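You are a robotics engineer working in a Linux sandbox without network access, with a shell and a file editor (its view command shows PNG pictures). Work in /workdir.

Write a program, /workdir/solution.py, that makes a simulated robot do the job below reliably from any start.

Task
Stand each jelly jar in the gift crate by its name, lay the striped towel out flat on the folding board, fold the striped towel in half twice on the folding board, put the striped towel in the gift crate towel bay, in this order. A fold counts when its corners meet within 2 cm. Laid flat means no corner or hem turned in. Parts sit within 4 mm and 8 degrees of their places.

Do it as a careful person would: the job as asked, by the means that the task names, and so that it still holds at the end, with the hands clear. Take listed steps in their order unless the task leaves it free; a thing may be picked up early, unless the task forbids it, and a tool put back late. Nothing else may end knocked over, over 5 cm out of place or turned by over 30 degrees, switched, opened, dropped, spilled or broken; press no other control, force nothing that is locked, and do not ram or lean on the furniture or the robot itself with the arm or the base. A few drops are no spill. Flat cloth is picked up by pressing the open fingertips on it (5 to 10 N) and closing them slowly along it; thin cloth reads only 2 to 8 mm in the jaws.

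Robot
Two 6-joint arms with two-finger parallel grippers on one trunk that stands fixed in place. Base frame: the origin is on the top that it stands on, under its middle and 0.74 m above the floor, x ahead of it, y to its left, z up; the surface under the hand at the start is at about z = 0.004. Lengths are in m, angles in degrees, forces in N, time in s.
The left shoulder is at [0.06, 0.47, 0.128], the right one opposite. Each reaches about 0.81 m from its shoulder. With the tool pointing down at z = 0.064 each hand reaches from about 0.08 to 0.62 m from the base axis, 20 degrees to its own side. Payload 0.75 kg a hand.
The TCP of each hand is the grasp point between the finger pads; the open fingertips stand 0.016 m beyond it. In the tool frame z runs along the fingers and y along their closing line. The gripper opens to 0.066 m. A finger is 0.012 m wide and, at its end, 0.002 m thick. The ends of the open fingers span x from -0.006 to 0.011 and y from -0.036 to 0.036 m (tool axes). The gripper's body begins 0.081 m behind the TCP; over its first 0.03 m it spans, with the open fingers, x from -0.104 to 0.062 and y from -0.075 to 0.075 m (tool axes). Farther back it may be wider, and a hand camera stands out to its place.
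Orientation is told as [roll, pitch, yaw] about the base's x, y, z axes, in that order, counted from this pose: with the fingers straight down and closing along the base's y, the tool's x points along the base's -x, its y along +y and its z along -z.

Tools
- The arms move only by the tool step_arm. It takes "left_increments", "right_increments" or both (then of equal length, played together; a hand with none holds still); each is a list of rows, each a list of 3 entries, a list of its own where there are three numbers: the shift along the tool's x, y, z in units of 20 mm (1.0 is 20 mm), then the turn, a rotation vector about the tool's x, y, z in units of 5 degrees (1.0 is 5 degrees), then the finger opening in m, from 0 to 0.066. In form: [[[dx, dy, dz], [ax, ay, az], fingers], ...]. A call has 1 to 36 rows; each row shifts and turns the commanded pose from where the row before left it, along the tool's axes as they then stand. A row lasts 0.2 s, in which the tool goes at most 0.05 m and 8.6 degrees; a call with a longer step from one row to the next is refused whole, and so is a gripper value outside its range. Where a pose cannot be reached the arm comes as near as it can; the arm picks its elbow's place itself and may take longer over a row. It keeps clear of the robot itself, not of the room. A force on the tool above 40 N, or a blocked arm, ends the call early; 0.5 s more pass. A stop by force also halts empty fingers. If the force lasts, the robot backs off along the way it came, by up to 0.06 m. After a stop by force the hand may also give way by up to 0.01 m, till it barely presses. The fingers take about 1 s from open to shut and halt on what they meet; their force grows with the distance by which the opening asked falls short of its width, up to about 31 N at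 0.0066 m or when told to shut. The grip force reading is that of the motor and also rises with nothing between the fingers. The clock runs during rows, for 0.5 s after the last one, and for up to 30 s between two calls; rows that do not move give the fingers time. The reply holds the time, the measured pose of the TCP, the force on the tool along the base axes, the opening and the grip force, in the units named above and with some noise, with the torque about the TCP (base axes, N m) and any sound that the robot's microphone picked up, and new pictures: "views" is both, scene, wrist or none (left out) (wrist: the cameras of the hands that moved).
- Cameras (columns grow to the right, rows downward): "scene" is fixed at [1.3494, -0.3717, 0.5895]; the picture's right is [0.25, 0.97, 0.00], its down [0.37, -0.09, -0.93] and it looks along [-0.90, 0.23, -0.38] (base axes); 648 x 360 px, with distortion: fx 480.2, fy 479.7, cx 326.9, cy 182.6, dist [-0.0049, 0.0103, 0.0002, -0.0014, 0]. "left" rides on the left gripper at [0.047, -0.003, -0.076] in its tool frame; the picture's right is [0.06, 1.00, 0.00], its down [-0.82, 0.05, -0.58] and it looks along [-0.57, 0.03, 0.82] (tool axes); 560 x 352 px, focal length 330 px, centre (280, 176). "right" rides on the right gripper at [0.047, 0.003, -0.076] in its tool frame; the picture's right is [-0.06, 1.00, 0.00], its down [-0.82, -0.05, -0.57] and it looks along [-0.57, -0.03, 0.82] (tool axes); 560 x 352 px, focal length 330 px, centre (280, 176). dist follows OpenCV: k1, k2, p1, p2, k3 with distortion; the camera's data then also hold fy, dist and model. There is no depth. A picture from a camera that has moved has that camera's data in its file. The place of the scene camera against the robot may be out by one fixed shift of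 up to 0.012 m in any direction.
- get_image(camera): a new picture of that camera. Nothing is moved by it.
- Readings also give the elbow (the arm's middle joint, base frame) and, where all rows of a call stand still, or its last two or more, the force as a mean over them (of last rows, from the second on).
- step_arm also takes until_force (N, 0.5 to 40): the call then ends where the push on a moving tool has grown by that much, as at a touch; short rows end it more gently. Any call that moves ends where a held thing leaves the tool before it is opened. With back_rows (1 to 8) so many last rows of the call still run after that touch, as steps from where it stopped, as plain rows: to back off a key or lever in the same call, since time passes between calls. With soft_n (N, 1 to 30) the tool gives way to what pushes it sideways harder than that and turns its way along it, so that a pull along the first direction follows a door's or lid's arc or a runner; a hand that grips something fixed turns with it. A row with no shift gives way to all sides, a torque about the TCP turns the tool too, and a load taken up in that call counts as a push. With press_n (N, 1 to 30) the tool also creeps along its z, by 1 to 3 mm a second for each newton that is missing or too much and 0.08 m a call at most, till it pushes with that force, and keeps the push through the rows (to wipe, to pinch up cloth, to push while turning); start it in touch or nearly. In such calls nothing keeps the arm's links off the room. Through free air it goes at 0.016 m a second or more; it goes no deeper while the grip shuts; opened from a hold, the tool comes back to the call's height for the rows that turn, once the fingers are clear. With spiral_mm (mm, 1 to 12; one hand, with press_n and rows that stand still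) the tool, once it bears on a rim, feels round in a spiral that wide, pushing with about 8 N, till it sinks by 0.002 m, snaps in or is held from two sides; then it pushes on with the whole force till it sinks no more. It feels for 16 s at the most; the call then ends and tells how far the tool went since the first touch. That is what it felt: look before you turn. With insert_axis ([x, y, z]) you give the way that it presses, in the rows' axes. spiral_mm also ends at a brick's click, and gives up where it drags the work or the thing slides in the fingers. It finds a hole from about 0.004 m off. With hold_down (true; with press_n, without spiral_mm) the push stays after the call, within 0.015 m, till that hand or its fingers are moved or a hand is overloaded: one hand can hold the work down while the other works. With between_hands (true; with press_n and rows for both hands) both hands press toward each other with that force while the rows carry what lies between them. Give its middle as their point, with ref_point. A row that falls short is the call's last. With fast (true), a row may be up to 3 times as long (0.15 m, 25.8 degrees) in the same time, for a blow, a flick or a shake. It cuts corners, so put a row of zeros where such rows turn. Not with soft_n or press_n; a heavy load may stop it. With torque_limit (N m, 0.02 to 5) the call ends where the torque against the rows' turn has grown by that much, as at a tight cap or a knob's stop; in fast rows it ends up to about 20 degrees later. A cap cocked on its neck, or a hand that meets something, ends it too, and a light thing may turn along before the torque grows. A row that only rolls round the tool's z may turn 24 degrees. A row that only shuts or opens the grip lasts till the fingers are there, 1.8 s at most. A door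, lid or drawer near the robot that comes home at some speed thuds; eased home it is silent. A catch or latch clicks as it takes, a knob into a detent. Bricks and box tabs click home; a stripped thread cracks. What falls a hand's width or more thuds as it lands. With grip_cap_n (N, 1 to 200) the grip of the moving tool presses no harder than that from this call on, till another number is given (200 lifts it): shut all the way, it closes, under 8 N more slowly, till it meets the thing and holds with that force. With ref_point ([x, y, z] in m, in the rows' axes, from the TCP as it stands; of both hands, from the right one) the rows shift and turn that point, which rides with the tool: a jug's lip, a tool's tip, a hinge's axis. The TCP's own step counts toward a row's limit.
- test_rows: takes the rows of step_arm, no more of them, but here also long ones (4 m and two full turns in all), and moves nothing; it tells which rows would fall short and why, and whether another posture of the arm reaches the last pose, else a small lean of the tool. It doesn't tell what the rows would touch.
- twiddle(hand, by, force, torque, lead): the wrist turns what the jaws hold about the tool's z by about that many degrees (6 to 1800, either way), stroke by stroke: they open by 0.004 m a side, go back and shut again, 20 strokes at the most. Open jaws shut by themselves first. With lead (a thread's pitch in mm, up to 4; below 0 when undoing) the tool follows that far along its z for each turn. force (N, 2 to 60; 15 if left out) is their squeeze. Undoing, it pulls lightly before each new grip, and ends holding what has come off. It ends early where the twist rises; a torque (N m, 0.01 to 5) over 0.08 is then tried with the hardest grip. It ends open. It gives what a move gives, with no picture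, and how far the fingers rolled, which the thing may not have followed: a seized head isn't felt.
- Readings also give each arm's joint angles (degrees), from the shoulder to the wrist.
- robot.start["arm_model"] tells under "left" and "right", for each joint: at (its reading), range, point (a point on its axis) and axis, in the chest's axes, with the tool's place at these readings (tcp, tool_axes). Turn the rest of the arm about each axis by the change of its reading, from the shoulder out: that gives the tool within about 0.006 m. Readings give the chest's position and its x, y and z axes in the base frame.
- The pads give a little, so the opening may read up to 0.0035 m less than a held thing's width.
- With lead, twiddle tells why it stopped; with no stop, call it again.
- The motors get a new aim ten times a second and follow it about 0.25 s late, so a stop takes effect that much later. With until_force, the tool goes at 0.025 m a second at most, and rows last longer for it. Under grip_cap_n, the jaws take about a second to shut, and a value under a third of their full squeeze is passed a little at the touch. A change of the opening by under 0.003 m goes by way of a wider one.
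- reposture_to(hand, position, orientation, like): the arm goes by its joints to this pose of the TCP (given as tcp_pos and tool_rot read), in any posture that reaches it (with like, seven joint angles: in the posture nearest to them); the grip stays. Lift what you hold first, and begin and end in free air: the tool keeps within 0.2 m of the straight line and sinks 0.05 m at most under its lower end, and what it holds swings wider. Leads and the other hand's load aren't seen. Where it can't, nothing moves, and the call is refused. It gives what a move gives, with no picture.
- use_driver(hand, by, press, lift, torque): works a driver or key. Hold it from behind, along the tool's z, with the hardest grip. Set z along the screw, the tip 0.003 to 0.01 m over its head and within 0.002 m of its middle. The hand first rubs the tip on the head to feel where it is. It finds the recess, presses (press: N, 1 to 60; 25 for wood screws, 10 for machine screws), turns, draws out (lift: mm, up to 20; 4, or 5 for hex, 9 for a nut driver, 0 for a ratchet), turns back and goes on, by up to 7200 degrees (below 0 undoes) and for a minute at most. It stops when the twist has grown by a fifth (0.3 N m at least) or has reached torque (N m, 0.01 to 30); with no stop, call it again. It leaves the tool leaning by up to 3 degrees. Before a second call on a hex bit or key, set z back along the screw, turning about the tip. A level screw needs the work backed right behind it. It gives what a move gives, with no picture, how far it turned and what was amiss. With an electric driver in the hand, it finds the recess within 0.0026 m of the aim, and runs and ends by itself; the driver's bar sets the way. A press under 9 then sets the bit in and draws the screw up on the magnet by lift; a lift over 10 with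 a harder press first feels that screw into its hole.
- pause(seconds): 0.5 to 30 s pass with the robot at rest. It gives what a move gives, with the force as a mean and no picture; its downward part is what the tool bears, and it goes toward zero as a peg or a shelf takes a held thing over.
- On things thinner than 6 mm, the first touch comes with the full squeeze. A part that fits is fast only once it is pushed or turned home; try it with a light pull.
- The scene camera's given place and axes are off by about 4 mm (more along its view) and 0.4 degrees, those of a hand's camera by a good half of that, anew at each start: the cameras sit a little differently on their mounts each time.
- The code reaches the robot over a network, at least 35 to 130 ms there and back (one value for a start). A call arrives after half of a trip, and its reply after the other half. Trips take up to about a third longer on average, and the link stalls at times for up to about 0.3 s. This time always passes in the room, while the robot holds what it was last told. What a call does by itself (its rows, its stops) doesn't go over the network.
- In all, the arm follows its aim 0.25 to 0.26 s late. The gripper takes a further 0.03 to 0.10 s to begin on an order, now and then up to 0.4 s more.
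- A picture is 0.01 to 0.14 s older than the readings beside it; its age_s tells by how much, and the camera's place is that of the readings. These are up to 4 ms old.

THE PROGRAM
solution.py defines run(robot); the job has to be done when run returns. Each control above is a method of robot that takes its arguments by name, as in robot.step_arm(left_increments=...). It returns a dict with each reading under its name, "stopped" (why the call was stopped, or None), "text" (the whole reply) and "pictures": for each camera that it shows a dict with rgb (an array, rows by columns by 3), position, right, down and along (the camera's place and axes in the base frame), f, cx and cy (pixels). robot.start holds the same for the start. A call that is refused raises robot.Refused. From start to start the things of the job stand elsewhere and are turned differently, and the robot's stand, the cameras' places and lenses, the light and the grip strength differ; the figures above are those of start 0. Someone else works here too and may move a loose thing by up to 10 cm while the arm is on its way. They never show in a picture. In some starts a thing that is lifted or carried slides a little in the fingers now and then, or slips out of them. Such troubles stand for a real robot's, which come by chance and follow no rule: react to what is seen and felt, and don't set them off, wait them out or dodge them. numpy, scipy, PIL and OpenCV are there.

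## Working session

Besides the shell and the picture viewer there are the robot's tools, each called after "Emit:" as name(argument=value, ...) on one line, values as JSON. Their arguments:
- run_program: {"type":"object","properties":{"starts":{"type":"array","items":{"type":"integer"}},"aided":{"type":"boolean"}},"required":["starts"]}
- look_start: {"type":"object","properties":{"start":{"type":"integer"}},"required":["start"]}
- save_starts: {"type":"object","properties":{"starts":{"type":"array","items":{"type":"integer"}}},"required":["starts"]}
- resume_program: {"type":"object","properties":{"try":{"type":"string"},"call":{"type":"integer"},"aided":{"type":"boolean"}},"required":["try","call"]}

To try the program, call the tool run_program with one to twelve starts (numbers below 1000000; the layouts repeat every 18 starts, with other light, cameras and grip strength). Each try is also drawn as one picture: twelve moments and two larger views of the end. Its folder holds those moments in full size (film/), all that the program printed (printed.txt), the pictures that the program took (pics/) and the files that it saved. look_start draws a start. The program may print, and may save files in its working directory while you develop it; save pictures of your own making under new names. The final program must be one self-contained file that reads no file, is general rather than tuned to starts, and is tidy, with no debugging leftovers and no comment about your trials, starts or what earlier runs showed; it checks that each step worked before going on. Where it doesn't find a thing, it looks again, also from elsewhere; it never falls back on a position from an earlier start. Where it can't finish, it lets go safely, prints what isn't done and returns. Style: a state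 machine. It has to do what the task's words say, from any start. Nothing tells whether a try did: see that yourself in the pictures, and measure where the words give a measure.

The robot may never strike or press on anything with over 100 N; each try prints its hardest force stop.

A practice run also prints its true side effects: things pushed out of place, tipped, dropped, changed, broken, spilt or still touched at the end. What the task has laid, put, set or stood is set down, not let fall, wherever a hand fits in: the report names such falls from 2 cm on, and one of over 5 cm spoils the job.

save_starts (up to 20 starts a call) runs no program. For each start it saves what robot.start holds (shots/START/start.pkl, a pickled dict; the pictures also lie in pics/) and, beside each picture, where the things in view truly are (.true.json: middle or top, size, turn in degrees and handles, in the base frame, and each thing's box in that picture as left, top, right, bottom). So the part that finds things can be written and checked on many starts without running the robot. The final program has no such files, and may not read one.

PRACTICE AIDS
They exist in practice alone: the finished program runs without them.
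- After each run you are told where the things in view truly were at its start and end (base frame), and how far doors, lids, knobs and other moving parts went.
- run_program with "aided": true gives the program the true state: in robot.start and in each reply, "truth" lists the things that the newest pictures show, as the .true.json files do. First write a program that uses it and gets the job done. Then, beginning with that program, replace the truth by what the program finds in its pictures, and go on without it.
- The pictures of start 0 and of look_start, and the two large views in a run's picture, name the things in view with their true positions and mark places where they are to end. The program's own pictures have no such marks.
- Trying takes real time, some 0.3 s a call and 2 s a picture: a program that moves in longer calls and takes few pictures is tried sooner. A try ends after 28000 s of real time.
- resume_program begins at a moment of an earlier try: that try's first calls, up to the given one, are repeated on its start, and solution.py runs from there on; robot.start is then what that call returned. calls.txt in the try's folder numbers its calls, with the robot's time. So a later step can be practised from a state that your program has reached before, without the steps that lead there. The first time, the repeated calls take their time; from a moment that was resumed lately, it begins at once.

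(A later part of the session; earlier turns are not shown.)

```bash
cd /workdir/dev; cat parts/20_arm.py; cat parts/40_outline.py; cat x6.py; cat debug.py; cat lab.py
```

```text
# ---------------------------------------------------------------- arms

Goal = namedtuple("Goal", "at axes opening", defaults=(None, None, None))    # None: stays as it is


class Arm:
    """Kinematics, calibration and state of one arm."""

    UPPER_ARM = np.array([0.06, 0.0, 0.30])
    FOREARM = 0.30
    HAND = 0.1997 + FINGERTIP
    WRIST_TO_TOOL = turn(1, 90)
    CAMERA_AT = np.array([0.047, 0.0, -0.076 - FINGERTIP])
    CAMERA_PITCH = 35.0

    def __init__(self, name, start):
        model = start["arm_model"][name]
        self.name = name
        self.side = 1.0 if name == "left" else -1.0
        self.senses = np.array([-self.side, 1, 1, -self.side, 1, -self.side])
        self.shoulder = np.add(start["chest position"], model["point"][1])
        self.limits = np.delete(model["range"], 2, axis=0)
        self.errors = np.zeros(12)      # joint offsets, then the camera's turn and shift on its mount
        self.opening = OPEN
        self.take_readings(start)
        self.aim = self.reading         # the commanded pose, in the readings' terms
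        self.goal = self.pose           # where the last move was to end, in true terms

    def take_readings(self, reply):
        axes = Rotation.from_euler("xyz", reply[self.name + "_tool_rot"], degrees=True).as_matrix() @ FINGERS_DOWN
        self.reading = Pose(np.array(reply[self.name + "_tcp_pos"]) + FINGERTIP * axes[:, 2], axes)
        self.joints = np.delete(reply[self.name + "_joint angles"], 2)
        self.width = reply[self.name + "_grip_width"]
        self.force = np.array(reply[self.name + "_ft_force"])
        self.twist = reply[self.name + "_torque"] @ axes[:, 0]      # that one fingertip bearing more gives

    def forward(self, joints):
        q = joints * self.senses
        upper = turn(2, q[0]) @ turn(1, q[1])
        lower = upper @ turn(1, q[2] - 90)
        hand = lower @ turn(0, q[3]) @ turn(1, q[4]) @ turn(0, q[5])
        at = self.shoulder + upper @ self.UPPER_ARM + self.FOREARM * lower[:, 0] + self.HAND * hand[:, 0]
        return Pose(at, hand @ self.WRIST_TO_TOOL)

    def inverse(self, pose):
        """Joint angles for a pose, with the arm stretched toward it where it is out of reach."""
        wrist = pose.at - self.HAND * pose.axes[:, 2] - self.shoulder
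        span, upper = length(wrist), length(self.UPPER_ARM)
        rise = np.degrees(np.arcsin(wrist[2] / span))
        at_shoulder, at_wrist = (np.degrees(np.arccos(np.clip((a * a + span * span - b * b) / (2 * a * span), -1, 1)))
                                 for a, b in ((upper, self.FOREARM), (self.FOREARM, upper)))
        shoulder = heading(self.UPPER_ARM[::2]) - rise - at_shoulder
        slope = at_wrist - rise
        hand = (turn(2, heading(wrist)) @ turn(1, slope)).T @ pose.axes @ self.WRIST_TO_TOOL.T
        wrist_joints = np.degrees([np.arctan2(hand[1, 0], -hand[2, 0]), np.arccos(np.clip(hand[0, 0], -1, 1)),
                                   np.arctan2(hand[0, 1], hand[0, 2])])
        return np.array([heading(wrist), shoulder, slope + 90 - shoulder, *wrist_joints]) * self.senses

    def offset_by(self, pose, joints, offsets):
        """The pose, carried along with the hand as the joints turn by the offsets."""
        before, after = self.forward(joints), self.forward(joints + offsets)
        change = after.axes @ before.axes.T
        return Pose(after.at + change @ (pose.at - before.at), change @ pose.axes)

    @property
    def pose(self):
        return self.offset_by(self.reading, self.joints, self.errors[:6])

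    def as_read(self, pose):
        return self.offset_by(pose, self.inverse(pose), -self.errors[:6])

    def camera(self, told, joints, errors):
        """True pose of the hand camera from the one that came with its picture."""
        at, axes = self.offset_by(told, joints, errors[:6])
        return Pose(at + axes @ errors[9:], axes @ spin(errors[6:9]))

    def reaches(self, pose):
        """Whether the arm gets there with room to spare, short of a stretched elbow or a straight wrist."""
        joints = self.inverse(pose) - self.errors[:6]
        inside = (joints > self.limits[:, 0] + 4) & (joints < self.limits[:, 1] - 4)
        return inside.all() and joints[2] > 32 and joints[4] > 15 and abs(joints[3]) < 100

    def upright(self, at, yaw, least=0.0):
        """The pose at this place and yaw that leans no farther away from the shoulder than it has to."""
        for lean in np.arange(least, 81, 2.0):
            pose = Pose(np.array(at, float), tool_axes(yaw, lean, self.bearing(at)))
            if self.reaches(pose):
                return pose
        raise Trouble(f"the {self.name} hand does not reach {np.round(at, 2)}")

    def level(self, at, yaw, most):
        """The most upright pose at this place and yaw that has both fingertips equally high, or None."""
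        for lean in sorted(np.arange(-most, most + 1, 2.0), key=abs):
            pose = Pose(np.array(at, float), tool_axes(yaw, lean))
            if self.reaches(pose):
                return pose
        return None

    def roll(self, at, yaw):
        """About how far the wrist is turned from its middle at this place and yaw."""
        return wrap(yaw - self.bearing(at))

    def bearing(self, point):
        return heading(np.asarray(point)[:2] - self.shoulder[:2])

    def viewpoint(self, target, yaw, lean, distance):
        """The pose in which the camera looks at the target from that distance."""
        sight = tool_axes(yaw, lean + self.CAMERA_PITCH)[:, 2]
        axes = tool_axes(yaw, lean)
        return Pose(target - distance * sight - axes @ self.CAMERA_AT, axes)

    def by_least_turn(self, yaws):
        now = self.roll(self.goal.at, yaw_and_lean(self.goal.axes)[0])
        return sorted(yaws, key=lambda yaw: abs(self.roll(self.goal.at, yaw) - now))

    def vantage(self, target, distance, yaws, least_lean=-35):
        """A viewpoint in reach that looks as steeply down as it can, from one of these yaws."""
        for reach in distance * np.array([1.0, 0.9, 0.8, 0.7, 0.6]):
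            for lean in range(least_lean, least_lean + 35 if reach > 0.75 * distance else 40, 5):
                for yaw in yaws:
                    pose = self.viewpoint(target, yaw, lean, reach)
                    if self.reaches(pose) and self.is_clear(pose):
                        return pose
        raise Trouble(f"the {self.name} camera finds no view of {np.round(target, 2)}")

    def is_clear(self, pose):
        """Whether the hand keeps away from the table, its own shoulder and the pole in the middle."""
        hand = pose.at - np.outer([0.0, 0.1, 0.2], pose.axes[:, 2])
        return (pose.at[2] > 0.1 and length(hand[:, :2] - self.shoulder[:2]).min() > 0.13
                and length(hand[:, :2]).min() > 0.15)

    def between(self, start, end, share):
        """A pose on the straight way between two others, which does not turn the wrist through its stop."""
        (yaw, lean), (end_yaw, end_lean) = yaw_and_lean(start.axes), yaw_and_lean(end.axes)
        yaw += share * (self.roll(end.at, end_yaw) - self.roll(start.at, yaw)
                        + wrap(self.bearing(end.at) - self.bearing(start.at)))
        lean = lean + share * (end_lean - lean)
        return Pose(start.at + share * (end.at - start.at), tool_axes(yaw, length(lean), heading(lean)))

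    def rows_to(self, goal, count):
        """`count` rows of step_arm along the straight way to the goal."""
        start, opening = self.goal, self.opening
        left_over = self.as_read(start)
        lag = self.aim.at - left_over.at, spin_between(left_over.axes, self.aim.axes)
        rows = []
        for share in np.arange(1, count + 1) / count:
            at, axes = self.as_read(self.between(start, goal, share))
            aim = Pose(at + (1 - share) * lag[0], axes @ spin((1 - share) * lag[1]))
            shift = aim.at - self.aim.at - FINGERTIP * (aim.axes[:, 2] - self.aim.axes[:, 2])
            self.opening = opening + share * (goal.opening - opening)
            rows.append([(shift @ self.aim.axes / 0.02).tolist(), (spin_between(self.aim.axes, aim.axes) / 5).tolist(),
                         float(np.clip(self.opening, SHUT, OPEN))])
            self.aim = aim
        self.goal = Pose(goal.at, goal.axes)
        return rows

    def complete(self, goal):
        goal = Goal(*goal)
        return Goal(self.goal.at if goal.at is None else np.array(goal.at, float),
                    self.goal.axes if goal.axes is None else goal.axes,
                    self.opening if goal.opening is None else goal.opening)

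    def rows_needed(self, goal, speed):
        """Rows that keep a move within the speed and within what a row may do."""
        poses = [self.aim] + [self.as_read(self.between(self.goal, goal, share)) for share in np.arange(7) / 6]
        angles, ways = np.array([(length(spin_between(a.axes, b.axes)), length(a.at - b.at))
                                 for a, b in zip(poses, poses[1:])]).T
        angle = angles[0] + 6 * angles[1:].max()
        way = ways[0] + 6 * ways[1:].max() + FINGERTIP * np.radians(angle)
        return int(np.ceil(max(way / min(0.2 * speed, 0.045), angle / 7.8, 1e-3)))


class Rig:
    """Both arms and the cameras, in true terms."""

    MOST_ROWS = 36

    def __init__(self, robot):
        self.robot = robot
        self.left, self.right = Arm("left", robot.start), Arm("right", robot.start)
        self.arms = (self.left, self.right)
        self.scene_errors = np.zeros(6)     # the scene camera's turn and shift

    def other(self, arm):
        return self.right if arm is self.left else self.left

    def move(self, paths, speed=0.2, least_rows=1, rest=0, **options):
        """Take each arm through its goals, in step with the other. Returns why it was stopped, or None."""
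        rows = {arm: [] for arm in paths}
        for leg in zip(*paths.values()):
            goals = {arm: arm.complete(goal) for arm, goal in zip(paths, leg)}
            count = max(least_rows, *(arm.rows_needed(goal, speed) for arm, goal in goals.items()))
            for arm, goal in goals.items():
                rows[arm] += arm.rows_to(goal, count)
        for arm in paths:
            rows[arm] += [[[0, 0, 0], [0, 0, 0], rows[arm][-1][2]]] * rest
        for first in range(0, max(map(len, rows.values())), self.MOST_ROWS):
            call = {arm.name + "_increments": rows[arm][first:first + self.MOST_ROWS] for arm in paths}
            reply = self.robot.step_arm(**call, views="none", **options)
            for arm in self.arms:
                arm.take_readings(reply)
            if reply["stopped"] or "press_n" in options:
                for arm in paths:
                    arm.aim, arm.goal = arm.reading, arm.pose
            if reply["stopped"]:
                return reply["stopped"]
        return None

    def go(self, arm, *goals, **options):
        return self.move({arm: goals}, **options)

    def travel(self, arm, pose, opening=None):
        """Take a free hand to a pose, in an arc round its shoulder, and let it come to rest."""
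        at, axes = arm.between(arm.goal, pose, 0.5)
        first, half, last = (length(point[:2] - arm.shoulder[:2]) for point in (arm.goal.at, at, pose.at))
        outward = max(min(first, last, 0.25) - half, 0) * toward(arm.bearing(at))
        self.go(arm, Goal(at + at_height(outward, 0), axes), Goal(*pose, opening), speed=0.25, rest=1)

    def park(self, arm):
        self.travel(arm, Pose(np.array([0.3, arm.side * 0.4, 0.25]), tool_axes(-arm.side * 30)), OPEN)

    def make_way(self, arm):
        """Park the other arm, unless it is over on its own side already."""
        other = self.other(arm)
        if other.side * other.goal.at[1] < 0.3:
            self.park(other)

    def settle(self, arms, within=0.0015, tries=3):
        """Make up for sag and friction until the readings agree with the last goals."""
        for _ in range(tries):
            off = [arm for arm in arms if length(arm.pose.at - arm.goal.at) > within
                   or length(spin_between(arm.pose.axes, arm.goal.axes)) > 600 * within]
            if not off:
                return
            for arm in off:
                arm.aim = arm.reading
            self.move({arm: [Goal()] for arm in off})

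    def close_in(self, paths, speed=0.08):
        """Go through goals that all lead one way, making up on each leg for the lag that the last one showed."""
        for leg in zip(*paths.values()):
            self.move({arm: [goal] for arm, goal in zip(paths, leg)}, speed)
            for arm in paths:
                arm.aim = arm.reading

    def look(self, arm=None):
        """A new picture from an arm's camera, or from the scene camera."""
        name = arm.name if arm else "scene"
        view = View(self.robot.get_image(camera=name)["pictures"][name])
        view.arm, view.told = arm, Pose(view.at, view.axes)
        view.joints, view.opening = (arm.joints, arm.opening) if arm else (None, None)
        view.at, view.axes = self.camera(view, arm.errors if arm else self.scene_errors)
        return view

    @staticmethod
    def camera(view, errors):
        if view.arm:
            return view.arm.camera(view.told, view.joints, errors)
        return Pose(view.told.at + errors[3:], view.told.axes @ spin(errors[:3]))
# ---------------------------------------------------------------- seeing the towel

# A point of the outline that sticks out. `flaw` tells in degrees how far it is from a true corner of the
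# towel, which is square and has one edge, the long one, along the stripes.
Tip = namedtuple("Tip", "at inward angle flaw long_edge")


def finger_mask(views):
    """The pixels that the open fingers cover: those that are dark in all these views of one hand."""
    dark = np.max([view.rgb.max(axis=2) for view in views], axis=0) < 95
    return cv2.dilate(cv2.morphologyEx(np.uint8(dark), cv2.MORPH_OPEN, disc(2)), disc(5)) > 0


def biggest_part(mask, counted):
    """The connected part of a mask that has the most counted cells, without holes."""
    parts, count = ndimage.label(mask)
    if not count:
        return np.zeros(mask.shape, bool)
    return ndimage.binary_fill_holes(parts == 1 + np.bincount(parts[counted], minlength=2)[1:].argmax())


def stripes_in(rgb, where):
    """Heading of the stripes in a raster, and how well they agree on it (0 to 1)."""
    whiteness = ndimage.gaussian_filter(np.minimum((rgb[..., 0] + 4) / (rgb[..., 2] + 4), 1), 1.0)
    along_rows, along_columns = (slope[where] for slope in np.gradient(whiteness))
    slopes = (along_rows + 1j * along_columns) ** 2
    return np.degrees(np.angle(slopes.sum())) / 2 + 90, abs(slopes.sum()) / max(abs(slopes).sum(), 1e-9)


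class Hanging:
    """The towel as the scene camera sees it hang from the hands, on the upright plane (y, z) through them."""

    def __init__(self, view, hands):
        middle = np.mean(hands, axis=0)
        grid = Grid((middle[1], middle[2] / 2 + 0.02), (0.2, middle[2] / 2), 0.002)
< truncated lines 295-331 >
...gyEx(cloth, cv2.MORPH_CLOSE, disc(round(0.003 / cell)))
        self.mask = biggest_part(cloth, self.blue)
        self.area = self.mask.sum() * cell ** 2
        self.points = self.grid.place(np.argwhere(self.mask))
        self.hidden = ndimage.distance_transform_edt(self.seen) * cell     # distance to what is not seen

    def border(self):
        """The outline's points in order, and whether each is a true edge rather than the end of the view."""
        contours, _ = cv2.findContours(np.uint8(self.mask), cv2.RETR_EXTERNAL, cv2.CHAIN_APPROX_NONE)
        index = max(contours, key=len)[:, 0, ::-1]
        return self.grid.place(index), self.hidden[tuple(index.T)] > 0.004

    def edge(self, corner, inward, along):
        """How far inward of a corner's place lies the edge that leads `along` from there. None if it is not seen."""
        steps = np.arange(-0.035, 0.03, 0.001)
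        lanes = corner + np.arange(0.012, 0.085, 0.002)[:, None, None] * along + steps[:, None] * inward
        cloth, wood = (self.grid.read(mask, lanes) > 0.5 for mask in (self.mask, is_wood(self.rgb) & ~self.mask))
        found = steps[4:][np.nonzero(wood[:, :-4] & ~cloth[:, 3:-1] & cloth[:, 4:])[1]]
        return np.median(found) - 0.0005 if len(found) > 8 else None

    def stripes(self, point, radius):
        near = length(self.grid.points() - point) < radius
        return stripes_in(self.rgb, near & (cv2.erode(np.uint8(self.mask), disc(4)) > 0))

    def tips(self, radius=0.025):
        """The corners of the outline, best first."""
        if self.area < 0.001:
            return []
        points, true_edge = self.border()
        kernel = disc(round(radius / self.grid.cell)).astype(np.float32)
        cover = cv2.filter2D(np.float32(self.mask | ~self.seen), -1, kernel / kernel.sum())
        angles = 360 * self.grid.read(cover, points)
        sharpest = ndimage.minimum_filter1d(angles, round(1.6 * radius / self.grid.cell), mode="wrap")
        tips = []
        for i in sorted(np.flatnonzero((angles == sharpest) & (angles < 155) & true_edge), key=angles.__getitem__):
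            if all(length(points[i] - tip.at) > 0.02 for tip in tips):
                tips.append(self.tip(np.roll(points, -i, axis=0)))
        return sorted(tips, key=lambda tip: tip.flaw)

    def tip(self, points):
        """The tip at the first of the outline's points, from the straight lines of its two edges."""
        middles, ways, bends = [], [], []
        for side in (points[:60], points[:-61:-1]):
            away = np.maximum.accumulate(length(side - points[0]))
            edge = side[(away > 0.006) & (away < 0.036)] if away[-1] > 0.012 else side
            way, across = np.linalg.svd(edge - edge.mean(axis=0), full_matrices=False)[2]
            middles.append(edge.mean(axis=0))
            ways.append(way * np.sign(way @ (middles[-1] - points[0])))
            bends.append(np.std(edge @ across))
        angle = abs(wrap(heading(ways[0]) - heading(ways[1])))
        at = middles[0] + ways[0] * np.linalg.lstsq(np.transpose([ways[0], -ways[1]]), middles[1] - middles[0])[0][0]
        blunt = length(at - points[0])
        at = at if blunt < 0.006 else points[0]
        inward = unit(unit(middles[0] - at) + unit(middles[1] - at))
        stripes, clear = self.stripes(at + 0.02 * inward, 0.028)
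        askew = [abs(wrap(heading(way) - stripes, 180)) for way in ways]
        flaw = 0.7 * abs(angle - 90) + min(askew) + 60 * (1 - clear) + 5000 * sum(bends) + 1000 * min(blunt, 0.01)
        return Tip(at, inward, angle, flaw, ways[int(np.argmin(askew))])
exec(open('/workdir/dev/lab.py').read())
class TB:
    def __init__(b,C):
        C=C[:,:2]; b.corners=np.array([C[np.argmin(C@d)] for d in ([1,1],[-1,1],[-1,-1],[1,-1])])
        b.along=unit(b.corners[2]+b.corners[3]-b.corners[0]-b.corners[1]); b.across=toward(heading(b.along)-90)
        b.tips=[Tip(c,*[None]*4) for c in b.corners]
def upto(s,style,lean,z=0.022,overhang=0.04,inset=0.04):
    rig,F=s.rig,s.F; F.STYLES=style*3; box=TB(s.see('start',None)); hems,ends={},{}
    for arm,(far,near) in zip(rig.arms,((2,3),(1,0))):
        side=-arm.side*box.along
        hems[arm]=Hem(box.corners[far],-box.across,side,inset,heading(side),0)
        ends[arm]=hems[arm]._replace(corner=box.corners[near]+0.01*box.across,way=box.across,lean=lean)
    hems=F.take(hems,0); starts={a:at_height(a.pose.at,0.016) for a in hems}
    ends={a:e._replace(aside=hems[a].aside) for a,e in ends.items()}
    def arc(arm,angle):
        way=ends[arm].place(overhang,z)-starts[arm]; cosine,sine=toward(angle)
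        ln=np.interp(angle,[0,120],[-hems[arm].lean,ends[arm].lean])
        return Goal(starts[arm]+(1-cosine)/2*way+0.4*sine*length(way)*UP,ends[arm]._replace(lean=ln).axes())
    rig.move({a:[arc(a,t) for t in(50,90,120,150,180)] for a in hems},speed=0.09); rig.settle(list(hems),0.002,2)
    s.see('down %s'%[mm(a.pose.at) for a in hems],s.R); return ends,overhang
def release(s,eo,stages):
    "stages: (leading fingertip gone, z, opening, lean share, rows, rest)"
    ends,o=eo; rig=s.rig
    for k,(gone,z,opening,share,rows,rest) in enumerate(stages):
        rig.move({a:[e._replace(lean=share*e.lean).goal(o-gone,z,opening)] for a,e in ends.items()},least_rows=rows,rest=rest)
        s.see(' stage %d'%k,s.L if k==len(stages)-1 else s.R)
        if k==0: rig.look(s.L)
    rig.look(s.R)
R1=[(0.004,0.022,0.06,1,4,4),(0.05,0.017,0.03,1,8,0),(0.07,0.07,0.03,0,4,0)]
run=lab('22_11')
def take2(s,hems,lean,opening,push,more,force=5,run_up=0.008):
    rig=s.rig
    hems={a:s.F.in_reach(a,h._replace(lean=lean),(-run_up,0.03,opening),(push,BOARD_TOP,opening)) for a,h in hems.items()}
    rig.move({a:[h.goal(-run_up,0.045,opening)] for a,h in hems.items()},speed=0.25)
    rig.close_in({a:[h.goal(-run_up,BOARD_TOP+z,opening) for z in(0.025,0.012,0.004)] for a,h in hems.items()},0.15)
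    rig.move({a:[Goal()] for a in hems},least_rows=4,press_n=force); note(s.F,'TOUCH',hems)
    floor=lambda a:a.pose.at[2]-a.width/2*abs(a.pose.axes[2,1])
    d=lambda a:'%.0f'%(1e3*(outer(a,heading(hems[a].way))-hems[a].place(0,0))[:2]@hems[a].way)
    if push>-run_up: rig.move({a:[h.goal(push,floor(a),opening)] for a,h in hems.items()},speed=0.025,press_n=force)
    out='pushed to '+' '.join(map(d,hems))
    rig.move({a:[h.goal(push+more,floor(a),SHUT)] for a,h in hems.items()},least_rows=int(3+opening*80),rest=2,press_n=force)
    print(out,'shut at',*map(d,hems),'w',[round(a.width*1e3,1) for a in hems],'aside',[h.aside for h in hems.values()])
    rig.move({a:[Goal(a.pose.at+0.02*UP,h.axes(),SHUT)] for a,h in hems.items()},speed=0.06)
    return hems
def trial(s,*P,lean=20,z=0.022,overhang=0.02,inset=0.04,**k):
    rig,F=s.rig,s.F; box=TB(s.see('start',None)); hems,ends={},{}
    for arm,(far,near) in zip(rig.arms,((2,3),(1,0))):
        side=-arm.side*box.along
        hems[arm]=Hem(box.corners[far],-box.across,side,inset,heading(side),0)
        ends[arm]=hems[arm]._replace(corner=box.corners[near],way=box.across,lean=lean)
    hems=take2(s,hems,*P,**k); starts={a:at_height(a.pose.at,0.016) for a in hems}
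    if not any(map(s.cloth.holds,hems)): return print('both missed')
    ends={a:e._replace(aside=hems[a].aside) for a,e in ends.items()}
    def arc(arm,angle):
        way=ends[arm].place(overhang,z)-starts[arm]; cosine,sine=toward(angle)
        ln=np.interp(angle,[0,120],[-hems[arm].lean,ends[arm].lean])
        return Goal(starts[arm]+(1-cosine)/2*way+0.4*sine*length(way)*UP,ends[arm]._replace(lean=ln).axes())
    rig.move({a:[arc(a,t) for t in(50,90,120,150,180)] for a in hems},speed=0.1); rig.settle(list(hems),0.003,1)
    at={a:a.pose.at for a in hems}
    rig.look(s.L); s.see('down %s'%[mm(a.pose.at) for a in hems],s.R)
    rig.move({a:[Goal(e.place(overhang-0.004,z),None,0.018)] for a,e in ends.items()},rest=2)
    rig.move({a:[Goal(e.place(overhang-0.024,z+0.02))] for a,e in ends.items()},0.04)
    rig.move({a:[Goal(e.place(overhang-0.049,z+0.02),e.axes(0.5)),Goal(e.place(overhang-0.049,0.085),e.axes(0))] for a,e in ends.items()},0.07)
    C=s.see('end',None); print('OVERHANG',mm([at[s.L][0]-C[1][0],at[s.R][0]-C[2][0]]))
import pickle as _pickle, time as _time, traceback as _tb, sys as _sys
np.set_printoptions(precision=4,suppress=True,linewidth=200)
_F=open('dbg.txt','w')
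def dbg(*a):
    _F.write(' '.join(str(x) for x in a)+'\n'); _F.flush()
class Spy:
    def __init__(s,robot):
        s._r=robot; s.start=robot.start; s.Refused=robot.Refused; s.n=0; s.t=0; s.truth={}; s.log=[]; s.views=[]; s._take(robot.start)
    def _take(s,r):
        for t in r.get('truth',[]) or []: s.truth[t['name']]=t
        s.t=r.get('time',s.t)
    def __getattr__(s,name):
        f=getattr(s._r,name)
        def g(**kw):
            r=f(**kw); s.n+=1; s._take(r); s.last=r
            fr=_sys._getframe(1); names=[]
            while fr and len(names)<3:
                if fr.f_code.co_name not in('move','go','look','<dictcomp>','<genexpr>','_look'): names.append(fr.f_code.co_name)
                fr=fr.f_back
            s.where='<'.join(names)
            if name=='get_image':
                t=s.truth.get('striped towel',{}) if r.get('truth') else {}
                dbg('#%d t%.0f PIC%d'%(s.n,s.t,len(s.views)),kw['camera'],s.where,t.get('own_corners',''),t.get('lies_open',''),t.get('top_z',''))
            else:
                hs=[h for h in('left','right') if h+'_increments' in kw or kw.get('hand')==h]
                dbg('#%d t%.0f'%(s.n,s.t),s.where,{k:v for k,v in kw.items() if 'incr' not in k and k!='views'} or '',*['%s%d %s %s F%s w%s'%(h[0].upper(),len(kw.get(h+'_increments',[])),r[h+'_tcp_pos'],r[h+'_tool_rot'],r[h+'_ft_force'],r[h+'_grip_width']) for h in hs],r['stopped'] or '',*[l for l in r['text'].split('\n') if not l.startswith(('time','left_','right_','chest','left joints','right joints')) and l!=r['stopped']])
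            s.log.append({k:v for k,v in r.items() if k not in('pictures','text')})
            return r
        return g
_look0=Rig.look
def _look(self,arm=None,*a,**k):
    v=_look0(self,arm,*a,**k); r=self.robot
    r.views.append(dict(n=r.n,t=r.t,where=r.where,cam=arm.name if arm else 'scene',png=cv2.imencode('.png',v.rgb)[1],view={k:(tuple(x) if k=='told' else x) for k,x in v.__dict__.items() if k not in('rgb','arm') and not k.startswith('_')},
        truth={t['name']:t for t in r.last.get('truth',[]) or []},poses={x.name:(*x.pose,x.width) for x in self.arms},errors={x.name:x.errors for x in self.arms}))
    return v
Rig.look=_look
def harness(fn):
    def run(robot):
        s=Spy(robot); t0=_time.time()
        try: fn(s)
        except Exception as e:
            dbg(_tb.format_exc()); print('EXC',repr(e))
        finally:
            dbg('real time',round(_time.time()-t0))
            _pickle.dump(dict(views=s.views,log=s.log,start={k:v for k,v in robot.start.items() if k!='pictures'}),open('dump.pkl','wb'))
    return run
def draw(o,name,pts=(),tips=True):
    im=np.uint8(o.rgb[...,::-1]).copy()
    cs,_=cv2.findContours(np.uint8(o.mask),cv2.RETR_EXTERNAL,cv2.CHAIN_APPROX_NONE); cv2.drawContours(im,cs,-1,(0,255,0),1)
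    px=lambda p:tuple(int(round(x)) for x in o.grid.index(p)[::-1])
    for t in (o.tips() if tips else []):
        cv2.line(im,px(t.at),px(t.at+0.025*t.inward),(0,0,255),2); cv2.line(im,px(t.at),px(t.at+0.03*t.long_edge),(0,255,255),2); cv2.putText(im,'%d'%t.flaw,px(t.at-0.02*t.inward),0,0.6,(255,0,255),2)
    for p in pts: cv2.circle(im,px(np.asarray(p)),5,(0,255,255),2)
    cv2.imwrite('o_%s.png'%name,im)
exec(open('/workdir/dev/common.py').read())
def pop():
    q=open('/workdir/dev/queue.txt').read().split('\n'); open('/workdir/dev/queue.txt','w').write('\n'.join(q[1:])); return q[0]
def mm(a): return (np.asarray(a)*1e3).round().astype(int).tolist()
class Lab:
    def __init__(s,robot,name):
        s.rig=Rig(robot); s.board=restore(s.rig,name); s.L,s.R=s.rig.arms; s.cloth=Cloth(s.rig,s.board); s.F=Folder(s.cloth); s.C=None; s.eye=None
    def see(s,tag,cam=0):
        s.rig.look(s.eye if cam==0 else cam); C=true_corners(s.rig); t=s.rig.robot.truth['striped towel']
        line='%s t%.0f %s | top %.0f open %.2f spread %.0f w %s'%(tag,s.rig.robot.t,' '.join(str(mm(c)).replace(' ','') for c in C),1e3*t['top_z'],t['lies_open'],1e3*max(length(a-b) for a in C for b in C),[round(a.width*1e3,1) for a in s.rig.arms if a.width<0.02])
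        dbg('SEE',line); print(line); s.C=C; return C
def lab(name):
    def run(robot):
        cmd=pop(); print(cmd); dbg(cmd); s=Lab(robot,name if isinstance(name,str) else name()); t=_time.time()
        eval(cmd,globals(),dict(s=s)); print('real %.0f'%(_time.time()-t), _time.strftime('%H:%M:%S'))
    return harness(run)
def strip(s):
    C=s.C; a,b=(C[0]+C[1])[:2]/2,(C[2]+C[3])[:2]/2
    if a[1]<b[1]: a,b=b,a
    u=unit(a-b); n=toward(heading(u)-90); n=n*np.sign(n@(np.array(s.rig.robot.truth['striped towel']['centre'][:2])-(a+b)/2))
    return a,b,u,n
def wedge(tip,way,lean,opening,hand):
    "pose whose lower fingertip is at tip, pointing toward way"
    up=at_height(np.cos(np.radians(lean))*toward(way),np.sin(np.radians(lean)))
    return Goal(tip+opening/2*up,tool_axes(way+90*hand,lean,way),opening)
def outer(a,way):
    p=a.pose; y=p.axes[:,1]*np.sign(p.axes[:2,1]@toward(way)); return p.at-a.width/2*y
def plough(s,edges,lean,push,more,opening=0.066,force=2,end_lean=None):
    "edges: arm -> (point on the hem, way, hand)"
    rig=s.rig; base={a:BOARD_TOP for a in edges}; end_lean=lean if end_lean is None else end_lean
    W=lambda a,d,z=0,l=lean,o=opening:wedge(at_height(edges[a][0]+d*toward(edges[a][1]),base[a]+z),edges[a][1],l,o,edges[a][2])
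    rig.move({a:[W(a,-0.012,0.06)] for a in edges})
    rig.close_in({a:[W(a,-0.012,z) for z in(0.025,0.012,0.004)] for a in edges},0.15)
    rig.move({a:[Goal()] for a in edges},least_rows=4,press_n=force)
    info=lambda tag:[dbg(tag,'d %.1f z %.1f'%(1e3*(outer(a,edges[a][1])[:2]-edges[a][0])@toward(edges[a][1]),1e3*outer(a,edges[a][1])[2]),a.force,a.width) for a in edges]
    info('TOUCH')
    for a in edges: base[a]=outer(a,edges[a][1])[2]
    stop=rig.move({a:[W(a,push)] for a in edges},speed=0.03,press_n=force); info('PUSHED')
    for a in edges: base[a]=outer(a,edges[a][1])[2]; s.see(' pushed '+str(stop)[:20],a)
    rig.move({a:[W(a,push+more,0,end_lean,0.0)] for a in edges},least_rows=8,rest=2,press_n=force); info('SHUT')
    return base
def trials(s,L):
    rig,R=s.rig,s.R; s.see('start')
    for k in L:
        a,b,u,n=strip(s); way=heading(u); out=min(s.C[2][:2]@u,s.C[3][:2]@u)-b@u
        hem=b+0.045*n+0.7*out*u; print(k)
        plough(s,{R:(hem,way,-1)},*k); at=R.pose.at; axes=R.goal.axes
        rig.go(R,Goal(at+0.07*UP+at_height(0.02*u,0)),speed=0.1); s.see(' lifted',R)
        rig.go(R,Goal(at+0.008*UP),speed=0.1)
        g=wedge(at+0.006*UP-at_height(0.045*u,0),way,k[0],0.05,-1); rig.go(R,g,least_rows=6); rig.go(R,Goal(g.at+0.05*UP-at_height(0.02*u,0)),speed=0.1); s.see(' released',R)
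```

```bash
cd /workdir/dev; cat parts/60_spread.py; grep -h "^NOTE\|^RESULT\|^HEM\|^STATE" ../runs/045*/dbg.txt | cut -c1-260; cat show.py; ls ../runs | tail -8
```

```text
# ---------------------------------------------------------------- spreading the towel

def edge_grip(way):
    """How to grip a corner so as to gather the start of its edge that leads about this way."""
    def grip(tip):
        edges = [toward(heading(tip.long_edge) + angle) for angle in (0, 90, 180, 270)]
        along = max(edges, key=lambda edge: edge @ way)
        return corner_grip(tip, along if tip.flaw < 35 and along @ way > 0.85 else way)
    return grip


class Rectangle:
    """The rectangle, square to the stripes, round a towel that lies open or folded."""

    def __init__(self, outline):
        yaw = wrap(outline.stripes(outline.points.mean(axis=0), 0.3)[0] - 90, 180)
        low, high = np.percentile(Frame(np.zeros(2), yaw).local(outline.points), [0.2, 99.8], axis=0)
        self.frame, self.size = Frame(Frame(np.zeros(2), yaw).place((low + high) / 2), yaw), high - low
        self.corners = self.frame.corners(self.size / 2)        # from near right round to near left
        self.across, self.along = toward(yaw), toward(yaw + 90)
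        tips = outline.tips()
        self.tips = [min(tips, key=lambda tip: length(tip.at - corner)) for corner in self.corners]
        self.gaps = np.array([length(tip.at - corner) for tip, corner in zip(self.tips, self.corners)])
        points, true_edge = outline.border()
        self.border = self.frame.local(points)
        self.dents = (self.size / 2 - abs(self.border)).min(axis=1)
        self.share, self.whole = outline.area / TOWEL.prod(), true_edge.mean() > 0.97

    def is_flat(self):
        """Whether it is the whole towel, with no corner or hem turned in."""
        return (self.whole and self.share > 0.955 and max(self.gaps.max(), self.dents.max()) < 0.012
                and (abs(self.size - TOWEL) < 0.01).all())

    def worse_side(self):
        """1 if the far long edge is the more turned in, -1 if the near one."""
        return np.sign(self.border[self.dents.argmax(), 0])

    def margin(self, frame, half):
        """How far it stays inside another rectangle."""
        return (half - abs(frame.local(self.corners))).min()


class Spreader:
    """Gets the towel from a heap to flat, one handling at a time.

    However the towel hangs, its lowest point is a corner, and hung from that one it is the opposite corner.
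    Held by those two and laid down it makes a triangle, which shows a third one. Held by a long edge it
    hangs, and lies, flat.
    """

    DIAGONAL = length(TOWEL)
    TIP_GRIP = 0.045        # of each edge, gathered by a pinch across a corner

    def __init__(self, cloth):
        self.cloth, self.rig, self.board = cloth, cloth.rig, cloth.board
        self.tried = []     # places of the tips that gave no hold
        self.draws = 0      # since it was last laid down
        self.relays = 0     # since it was last hung up
        self.place = Frame(self.board.place([np.clip(0.28 - self.board.centre[0], -0.012, 0), 0.008]), self.board.yaw)

    def hang(self, tip):
        """Lift the towel by this tip with the right hand. Returns how far it hangs down, or None."""
        cloth, right = self.cloth, self.rig.right
        if not cloth.take({right: (tip, tip_grip)}):
            self.tried.append(tip.at)
            return None
        self.tried, self.relays, inward = [], 0, heading(tip.inward)
        easy = min((90, -90), key=lambda way: abs(wrap(way - inward)))
        if not cloth.carry({right: [(*right.goal.at[:2], 0.12, inward), (0.3, -0.4, 0.33, inward), (0.29, -0.42, 0.455, easy)]}):
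            cloth.put_down([right])
            return None
        self.rig.go(right, Goal(), rest=3)
        return np.clip(Hanging(self.rig.look(), [right.pose.at]).length, 0.26, 0.39)

    def hand_over(self, hang):
        """Brush the hanging towel over the board so that its lowest tip trails, and take that with the left hand."""
        cloth, (left, right) = self.cloth, self.rig.arms
        x, y = 0.23, min(self.board.centre[1] + 0.19, 0.03)
        run = 0.27 + 0.65 * (hang - 0.25)
        path = [(0.0, max(hang + 0.03, 0.4)), (0.0, hang + 0.02), (0.12, hang - 0.035), (0.25, hang - 0.15), (run, 0.08)]
        if cloth.carry({right: [(x, y - gone, z, 90) for gone, z in path]}):
            self.rig.go(right, Goal(None, tool_axes(yaw_and_lean(right.goal.axes)[0], 25, 90)))
            expected = np.array([x, y - 0.07])
            for _ in range(2):
                tips = cloth.overview(expected, left, 0.28, (-90,), -10).tips()
                tips = [tip for tip in tips if length(tip.at - expected) < 0.13 and tip.inward[1] < -0.3
                        and tip.at[1] > y - run + 0.17 and cloth.pinch_pose(left, tip_grip(tip))]
                if tips and cloth.take({left: (max(tips, key=lambda tip: tip.at[1] - tip.flaw / 4000), tip_grip)}):
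                    return cloth.holds(right)
        return False

    def lay(self, holds, sense, depth, end):
        """Lay what hangs `depth` below both hands toward +x (1) or -x (-1), till the hands are at x = `end`.

        `holds` gives each hand's y and the heading of its ridge.
        """
        start = 0.145 if sense > 0 else min(end + depth + 0.08, 0.48)
        here = np.mean([arm.goal.at[0] for arm in holds])
        rise = [(here, max(0.12, self.rig.left.goal.at[2])), ((here + start) / 2, depth + 0.05), (start, depth + 0.04)]
        descent = [(start + 0.04 * (end - start), depth + 0.02), (start + 0.3 * (end - start), depth - 0.025),
                   (end - sense * 0.025, 0.035), (end, 0.013)]
        for path in (rise, descent):
            held = self.cloth.carry({arm: [(x, y, z, ridge) for x, z in path] for arm, (y, ridge) in holds.items()})
            if not held:
                return False
            self.rig.settle(list(holds), 0.003, 1)
            self.rig.look()  # DBG
        return True

    def open_diagonal(self):
        """Lay the towel as a triangle, trade the right corner for the long edge's other end, and lay it flat."""
        cloth, (left, right) = self.cloth, self.rig.arms
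        end, span = self.board.centre[1] + 0.165, self.DIAGONAL - 0.08
        if not cloth.carry({left: [(0.28, end, z, -90) for z in (0.14, 0.28)],
                            right: [(0.28, end - 0.21, z, 90) for z in (0.14, 0.28)]}):
            return False
        cloth.carry({right: [(0.28, end - 0.25, 0.28, 90)]}, 0.1)
        taut = self.rig.go(right, cloth.held(right, np.array([0.28, end - span, 0.28]), 90), until_force=12)
        holds = {left: (end, -90), right: (right.goal.at[1] + (0.015 if taut else 0), 90)}
        dbg('STRETCH', taut, end - holds[right][0], left.width, right.width)  # DBG
        # The flap whose long edge leads from the left hand has to come to lie on top.
        sense = -1 if Hanging(self.rig.look(), [left.pose.at, right.pose.at]).stripes > 0 else 1
        x = 0.19 if sense < 0 else 0.41
        if not self.lay(holds, sense, 0.21, x) or end - holds[right][0] < span - 0.06:
            return False
        cloth.release([right])
        expected = np.array([x - sense * 0.19, end - 0.25])
        for _ in range(2):
            tips = cloth.overview(np.array([0.3, end - 0.24]), distance=0.4).tips()
            tips = [tip for tip in tips if length(tip.at - expected) < 0.1]
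            apex = min(tips, key=lambda tip: tip.flaw + 500 * length(tip.at - expected), default=None)
            dbg('APEX', sense, expected, apex)  # DBG
            if apex is None:
                break
            if cloth.take({right: (apex, edge_grip(toward(heading(left.goal.at[:2] - apex.at) - 90 * sense)))}):
                return self.lay_flat(-sense, by_tip=True)
        return False

    def lay_flat(self, sense, by_tip=False):
        """Lay the towel by the long edge that the hands hold, somewhat beyond its place.

        Sliding it back from there draws out the hem, which tends to come down turned under.
        """
        cloth, (left, right) = self.cloth, self.rig.arms
        x, y = self.place.centre
        holds = {arm: (y + arm.side * (TOWEL[1] / 2 - 0.018), -90 * arm.side) for arm in (left, right)}
        if by_tip:
            holds[left] = (y + TOWEL[1] / 2 - self.TIP_GRIP, -90 - 35 * sense)
        depth = TOWEL[0] - (self.TIP_GRIP if by_tip else cloth.GATHERED)
        if not self.lay(holds, sense, depth, max(x + sense * (depth - TOWEL[0] / 2 + 0.085), 0.135)):
            return False
        cloth.release([left, right])
        self.draws = 0
        return True

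    def draw(self, box, side, beyond):
        """Draw the open towel by the corners of one long edge, and them apart, to so far beyond its place."""
        left, right = self.rig.arms
        tips = dict(zip((right, left), (box.tips[1], box.tips[2]) if side > 0 else (box.tips[0], box.tips[3])))
        spots = {arm: box.frame.local(tip.at) - [side * 0.018, arm.side * 0.02] for arm, tip in tips.items()}
        end = side * (box.size[0] / 2 + beyond - 0.012)
        targets = {arm: self.place.place([end, spot[1] + arm.side * 0.012]) for arm, spot in spots.items()}
        nearest = np.array([0.125, -np.inf])     # to the pole
        self.draws += 1
        return self.cloth.drag({arm: box.frame.place(spot) for arm, spot in spots.items()},
                               {arm: np.maximum(target, nearest) for arm, target in targets.items()})

    def smooth(self, box):
        """Take a turned-in edge out past the board's rim, which combs it open as the towel is drawn back."""
        astray = self.place.local(box.frame.centre)[0]
        if abs(astray) > 0.02 if box.is_flat() else box.worse_side() * astray > 0.035:
            return self.draw(box, -np.sign(astray), 0.0)
        return self.draw(box, box.worse_side(), 0.065)

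    def doubt(self, tip):
        return tip.flaw + 60 * sum(length(tip.at - at) < 0.03 for at in self.tried)

    def open_edge(self, tips):
        """The best pair of corners that show a whole long edge across the board, with the sense to lay it in."""
        left, right = self.rig.arms
        choices = []
        for a in tips:
            for b in tips:
                along = unit(a.at - b.at)
                across = toward(heading(along) - 90) * np.sign(a.inward @ toward(heading(along) - 90))
                fits = (0.28 < length(a.at - b.at) < 0.38 and along[1] > 0.6 and b.inward @ across > 0.2
                        and a.long_edge @ along < -0.8 and b.long_edge @ along > 0.8)
                wanted = {left: (a, edge_grip(across)), right: (b, edge_grip(across))}
                if fits and all(self.cloth.pinch_pose(arm, grip(tip)) for arm, (tip, grip) in wanted.items()):
                    choices.append((self.doubt(a) + self.doubt(b), wanted, -int(np.sign(across[0]))))
        return min((choice for choice in choices if choice[0] < 110), key=lambda choice: choice[0], default=[None] * 3)[1:]

    def handle(self, outline):
        """Do the most useful thing to the towel as it lies. Returns its rectangle if it is flat on the board already."""
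        cloth, (left, right) = self.cloth, self.rig.arms
        tips, share = outline.tips(), outline.area / TOWEL.prod()
        dbg('HANDLE', round(share, 2), [(t.at, round(t.flaw)) for t in tips])  # DBG
        if share > 0.72:
            box = Rectangle(outline)
            dbg('OPEN', box.frame, box.size, np.round(box.gaps, 3), 'dent %.3f' % box.dents.max(), box.worse_side(), box.whole, pairs(self.rig))  # DBG
            astray = length(box.corners - self.place.corners(box.size / 2)).max()
            room_beyond = BOARD_HALF[0] - self.board.local(box.corners)[:, 0].max()
            if box.is_flat() and astray < 0.03 and box.margin(self.board, BOARD_HALF) > 0.002 and room_beyond > 0.016:
                self.draws = self.relays = 0
                return box
            nearly = share > 0.82 and box.gaps.max() < 0.04 and self.draws < 3
            if (nearly or box.is_flat() and self.draws < 6) and abs(box.frame.yaw) < 25 and self.smooth(box):
                return None
        wanted, sense = self.open_edge(tips if share > 0.62 and self.relays < 2 else [])
        if wanted:
            self.relays += 1
            if not cloth.take(wanted):
                self.tried += [tip.at for tip, _ in wanted.values()]
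            elif not self.lay_flat(sense):
                cloth.put_down([left, right])
            return None
        tips = [tip for tip in tips if cloth.pinch_pose(right, tip_grip(tip))]
        if not tips:
            raise Trouble("no corner of the towel is in reach")
        middle = outline.points.mean(axis=0)
        hang = self.hang(min(tips, key=lambda tip: self.doubt(tip) - 500 * length(tip.at - middle)))
        dbg('HANG', hang)  # DBG
        if hang and not (self.hand_over(hang) and self.open_diagonal()):
            cloth.put_down([left, right])
        return None
STATE survey 261.3
STATE spread 261.3
STATE fold_lengthwise 262.8
NOTE PINCHED t280 [[187, -34, 11], [183, -243, 23]] [0.0024, 0.0024] C [[168,1,5],[416,40,5],[424,-317,6],[174,-273,5]] 0.041
NOTE FALL t284 [[142, -35, 288], [145, -236, 287]] [0.0024, 0.0024] C [[127,-31,253],[168,28,83],[182,-301,89],[137,-240,253]] 0.304
NOTE FALL t288 [[385, -37, 77], [385, -238, 75]] [0.0024, 0.0024] C [[373,-28,41],[244,21,8],[265,-322,5],[376,-247,44]] 0.093
NOTE FALL t291 [[261, -31, 79], [260, -239, 85]] [0.0024, 0.0024] C [[246,-20,45],[244,23,7],[265,-323,5],[253,-240,51]] 0.102
HEM left [0.21   0.0406] 0.027500000000000052 0.02350000000000005
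HEM right [ 0.21   -0.3142] None -0.00949999999999998
NOTE ABOVE left t292 outer d 4.9 z 59.8 w 2.4 F [  6.5 -19.   -0.3] at [242, -34, 60] corner [238, 17] aside 0.0 C [[229,-25,25],[244,23,7],[265,-323,5],[235,-242,27]]
NOTE ABOVE right t292 outer d 31.9 z 62.3 w 2.4 F [ 4.9  5.5 -0.5] at [242, -239, 62] corner [210, -314] aside 0.0 C [[229,-25,25],[244,23,7],[265,-323,5],[235,-242,27]]
HEM left [0.2375 0.0171] 0.0025000000000000304 0.0015000000000000295
HEM right [ 0.21   -0.3142] 0.012500000000000039 None
NOTE ABOVE left t294 outer d 9.9 z 42.5 w 2.4 F [-7.4 20.1 -2.3] at [250, -59, 42] corner [240, 16] aside 0.0 C [[235,-41,10],[245,24,7],[264,-323,5],[226,-239,5]]
NOTE ABOVE right t294 outer d 3.9 z 35.0 w 2.4 F [2.4 0.2 4. ] at [226, -237, 35] corner [223, -314] aside 0.0 C [[235,-41,10],[245,24,7],[264,-323,5],[226,-239,5]]
NOTE DOWN left t296 outer d 10.9 z 11.9 w 2.4 F [-4.8 11.4  1.7] at [251, -60, 12] corner [240, 16] aside 0.0 C [[236,-21,7],[248,29,7],[264,-323,5],[231,-242,5]]
NOTE DOWN right t296 outer d 11.9 z 13.9 w 2.4 F [-1.4 -0.4  3.8] at [234, -238, 14] corner [223, -314] aside 0.0 C [[236,-21,7],[248,29,7],[264,-323,5],[231,-242,5]]
NOTE OPEN left t300 outer d 12.9 z 6.4 w 59.8 F [  4.3 -14.3   7.1] at [253, -35, 7] corner [240, 16] aside 0.0 C [[241,12,6],[244,29,5],[264,-327,5],[229,-277,5]]
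NOTE OPEN right t300 outer d 11.5 z 6.4 w 59.8 F [ 4.8  7.7 -3.1] at [234, -269, 6] corner [223, -314] aside 0.0 C [[241,12,6],[244,29,5],[264,-327,5],[229,-277,5]]
STATE check_strip 300.9
RESULT [0.127 0.354] 0-1 [0, -15, 0] 3-2 [-35, 50, 0] 0-3 [17, 290, 2] 1-2 [-18, 355, 2] spread 355 open 0.47 top 44 c0 [0.245, 0.016, 0.007] ('| size', array([0.1422, 0.3444]), 'gaps', array([0.034, 0.01 , 0.046, 0.013]), 'dent 0.036', Frame(centre=array([ 0.
STATE fold_across 307.7
STATE spread 315.0
"""show.py run_start [pics a-b or list] [cols] [scale] [cam]"""
import sys,glob,pickle,cv2,numpy as np
from mont import montage
def load(name):
    r,s=name.split('_'); return pickle.load(open(glob.glob('/workdir/runs/%03d_*start%s/dump.pkl'%(int(r),s))[0],'rb'))
def rgb(v): return cv2.imdecode(v['png'],1)
if __name__=='__main__':
    ims=[];lab=[]
    for name in sys.argv[1].split(','):
        V=load(name)['views']; idx=[]
        for p in (sys.argv[2] if len(sys.argv)>2 else '7:').split(','):
            if ':' in p: a,b=p.split(':'); idx+=list(range(len(V)))[slice(int(a) if a else None,int(b) if b else None)]
            elif p.lstrip('-').isdigit(): idx+=[int(p)%len(V)] if int(p)<len(V) else []
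            else: idx+=[i for i,v in enumerate(V) if p in v['where']]
        for i in idx:
            if len(sys.argv)>5 and V[i]['cam'] not in sys.argv[5]: continue
            ims.append(rgb(V[i])[...,::-1]); lab.append('%s p%d t%.0f %s %s'%(name,i,V[i]['t'],V[i]['cam'][0],V[i]['where'].split('<')[0]))
    montage(ims,int(sys.argv[3]) if len(sys.argv)>3 else 4,labels=lab,scale=float(sys.argv[4]) if len(sys.argv)>4 else 0.55)
038_start11
039_start11
040_start11
041_start11
042_start11
043_start11
044_start11
045_start11
```

```bash
cd /workdir/dev; sed -n 30,78p parts/40_outline.py; sed -n 1,75p parts/10_geometry.py; grep -n "upright(.*,.*,.*)" parts/*.py | grep -i least; cat ed.py
```

```text
class Hanging:
    """The towel as the scene camera sees it hang from the hands, on the upright plane (y, z) through them."""

    def __init__(self, view, hands):
        middle = np.mean(hands, axis=0)
        grid = Grid((middle[1], middle[2] / 2 + 0.02), (0.2, middle[2] / 2), 0.002)
        points = np.insert(grid.points(), 0, middle[0], axis=-1)
        self.rgb = view.colours(view.project(points))
        red, green, blue = np.moveaxis(ndimage.gaussian_filter(self.rgb, (1, 1, 0)), -1, 0)
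        before_pole = abs(unit((points - view.at)[..., :2]) @ [view.at[1], -view.at[0]]) < 0.022
        blue = (blue > np.where(before_pole, 1.9, 1.15) * red + 6) & (blue > green)
        joined = cv2.morphologyEx(np.uint8(blue), cv2.MORPH_CLOSE, disc(7)) > 0
        self.mask = joined & biggest_part(cv2.dilate(np.uint8(joined), disc(13)), blue)
        y, z = grid.place(np.argwhere(self.mask)).T
        self.length = middle[2] - z.min(initial=middle[2]) + 0.012         # with the white hem
        self.sag = middle[2] - z[abs(y - middle[1]) < 0.015].max(initial=0.0)
        self.stripes = wrap(stripes_in(self.rgb, cv2.erode(np.uint8(self.mask), disc(5)) > 0)[0], 180)


class Outline:
    """The towel as seen from above, from one or more views. Where views overlap, the first counts."""

    def __init__(self, views, centre, half=0.35, z=BOARD_TOP + 0.002, cell=0.001):
        self.grid = Grid(centre, half, cell)
        self.rgb = np.zeros(self.grid.shape + (3,), np.float32)
        self.seen = np.zeros(self.grid.shape, bool)
        for view in views:
            pixels = view.project(at_height(self.grid.points(), z)).astype(np.float32)
            free = np.pad(np.ones(np.subtract(view.rgb.shape[:2], 4), np.uint8), 2)
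            if view.arm and view.opening != SHUT:
                free[view.arm.fingers] = 0
            new = (cv2.remap(free, pixels, None, cv2.INTER_NEAREST) > 0) & ~self.seen
            self.rgb[new] = view.colours(pixels)[new]
            self.seen |= new
        red, green, blue = np.moveaxis(self.rgb + 4, -1, 0)
        self.blue = self.seen & (blue > 1.25 * red) & (blue > 1.05 * green) & (blue > 35)
        self.blue = cv2.morphologyEx(np.uint8(self.blue), cv2.MORPH_OPEN, disc(1)) > 0
        from_blue = ndimage.distance_transform_edt(~self.blue) * cell
        table = (from_blue > 0.01) & (from_blue < 0.04) & is_table(self.rgb)
        palest_table = np.percentile((blue / red)[table], 98) if table.sum() > 50 else 0.0
        white = self.seen & (blue > max(0.76, palest_table + 0.05) * red) & (blue > 70)
        cloth = np.uint8(self.blue | (white & (from_blue < 0.01)))
        cloth = cv2.morphologyEx(cloth, cv2.MORPH_CLOSE, disc(round(0.003 / cell)))
        self.mask = biggest_part(cloth, self.blue)
        self.area = self.mask.sum() * cell ** 2
        self.points = self.grid.place(np.argwhere(self.mask))
        self.hidden = ndimage.distance_transform_edt(self.seen) * cell     # distance to what is not seen

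    def border(self):
# ---------------------------------------------------------------- geometry

FINGERS_DOWN = np.diag([-1.0, 1.0, -1.0])
Pose = namedtuple("Pose", "at axes")


def turn(axis, degrees):
    """Rotation matrix about base axis 0, 1 or 2."""
    c, s = np.cos(np.radians(degrees)), np.sin(np.radians(degrees))
    i, j = (axis + 1) % 3, (axis + 2) % 3
    matrix = np.eye(3)
    matrix[i, i], matrix[i, j], matrix[j, i], matrix[j, j] = c, -s, s, c
    return matrix


def spin(degrees):
    """Rotation matrix of a rotation vector."""
    return Rotation.from_rotvec(degrees, degrees=True).as_matrix()


def spin_between(first, second):
    """Rotation vector that takes the first axes to the second, told in the first."""
    return Rotation.from_matrix(first.T @ second).as_rotvec(degrees=True)


def tool_axes(yaw, lean=0.0, way=None):
    """Fingers down with the camera looking toward `yaw`, then leaned to point toward `way` (or `yaw`)."""
    x, y = lean * toward(yaw if way is None else way)
    return spin([y, -x, 0]) @ turn(2, yaw) @ FINGERS_DOWN


def yaw_and_lean(axes):
    """The yaw of tool axes, and their lean as a vector over the table."""
    lean = unit(axes[:2, 2]) * np.degrees(np.arccos(np.clip(-axes[2, 2], -1, 1)))
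    return heading(-(spin([-lean[1], lean[0], 0]) @ axes)[:, 0]), lean


def heading(vector):
    return np.degrees(np.arctan2(vector[1], vector[0]))


def toward(degrees):
    return np.array([np.cos(np.radians(degrees)), np.sin(np.radians(degrees))])


def wrap(degrees, period=360.0):
    return (degrees + period / 2) % period - period / 2


def length(vector):
    return np.linalg.norm(vector, axis=-1)


def unit(vector):
    return vector / np.maximum(length(vector), 1e-12)[..., None]


def at_height(points, z):
    points = np.asarray(points, float)[..., :2]
    return np.concatenate([points, np.full(points.shape[:-1] + (1,), z)], axis=-1)


class Frame(namedtuple("Frame", "centre yaw")):
    """Place and turn of a thing on the table."""

    def place(self, local):
        return self.centre + np.asarray(local, float) @ turn(2, self.yaw)[:2, :2].T

    def local(self, points):
        return (np.asarray(points, float)[..., :2] - self.centre) @ turn(2, self.yaw)[:2, :2]

    def corners(self, half):
        return self.place(np.array([[-1, -1], [1, -1], [1, 1], [-1, 1]]) * half)


parts/20_arm.py:83:    def upright(self, at, yaw, least=0.0):
def sub(f,a,b,n=1):
    f='/workdir/dev/parts/'+f; s=open(f).read(); assert s.count(a)>=1,(f,a); open(f,'w').write(s.replace(a,b) if n==0 else s.replace(a,b,n))
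def swap(f,start,end,new):
    """replace from `start` up to (not including) `end`"""
    f='/workdir/dev/parts/'+f; s=open(f).read(); i=s.index(start); j=s.index(end,i+1) if end else len(s); open(f,'w').write(s[:i]+new+s[j:])
```

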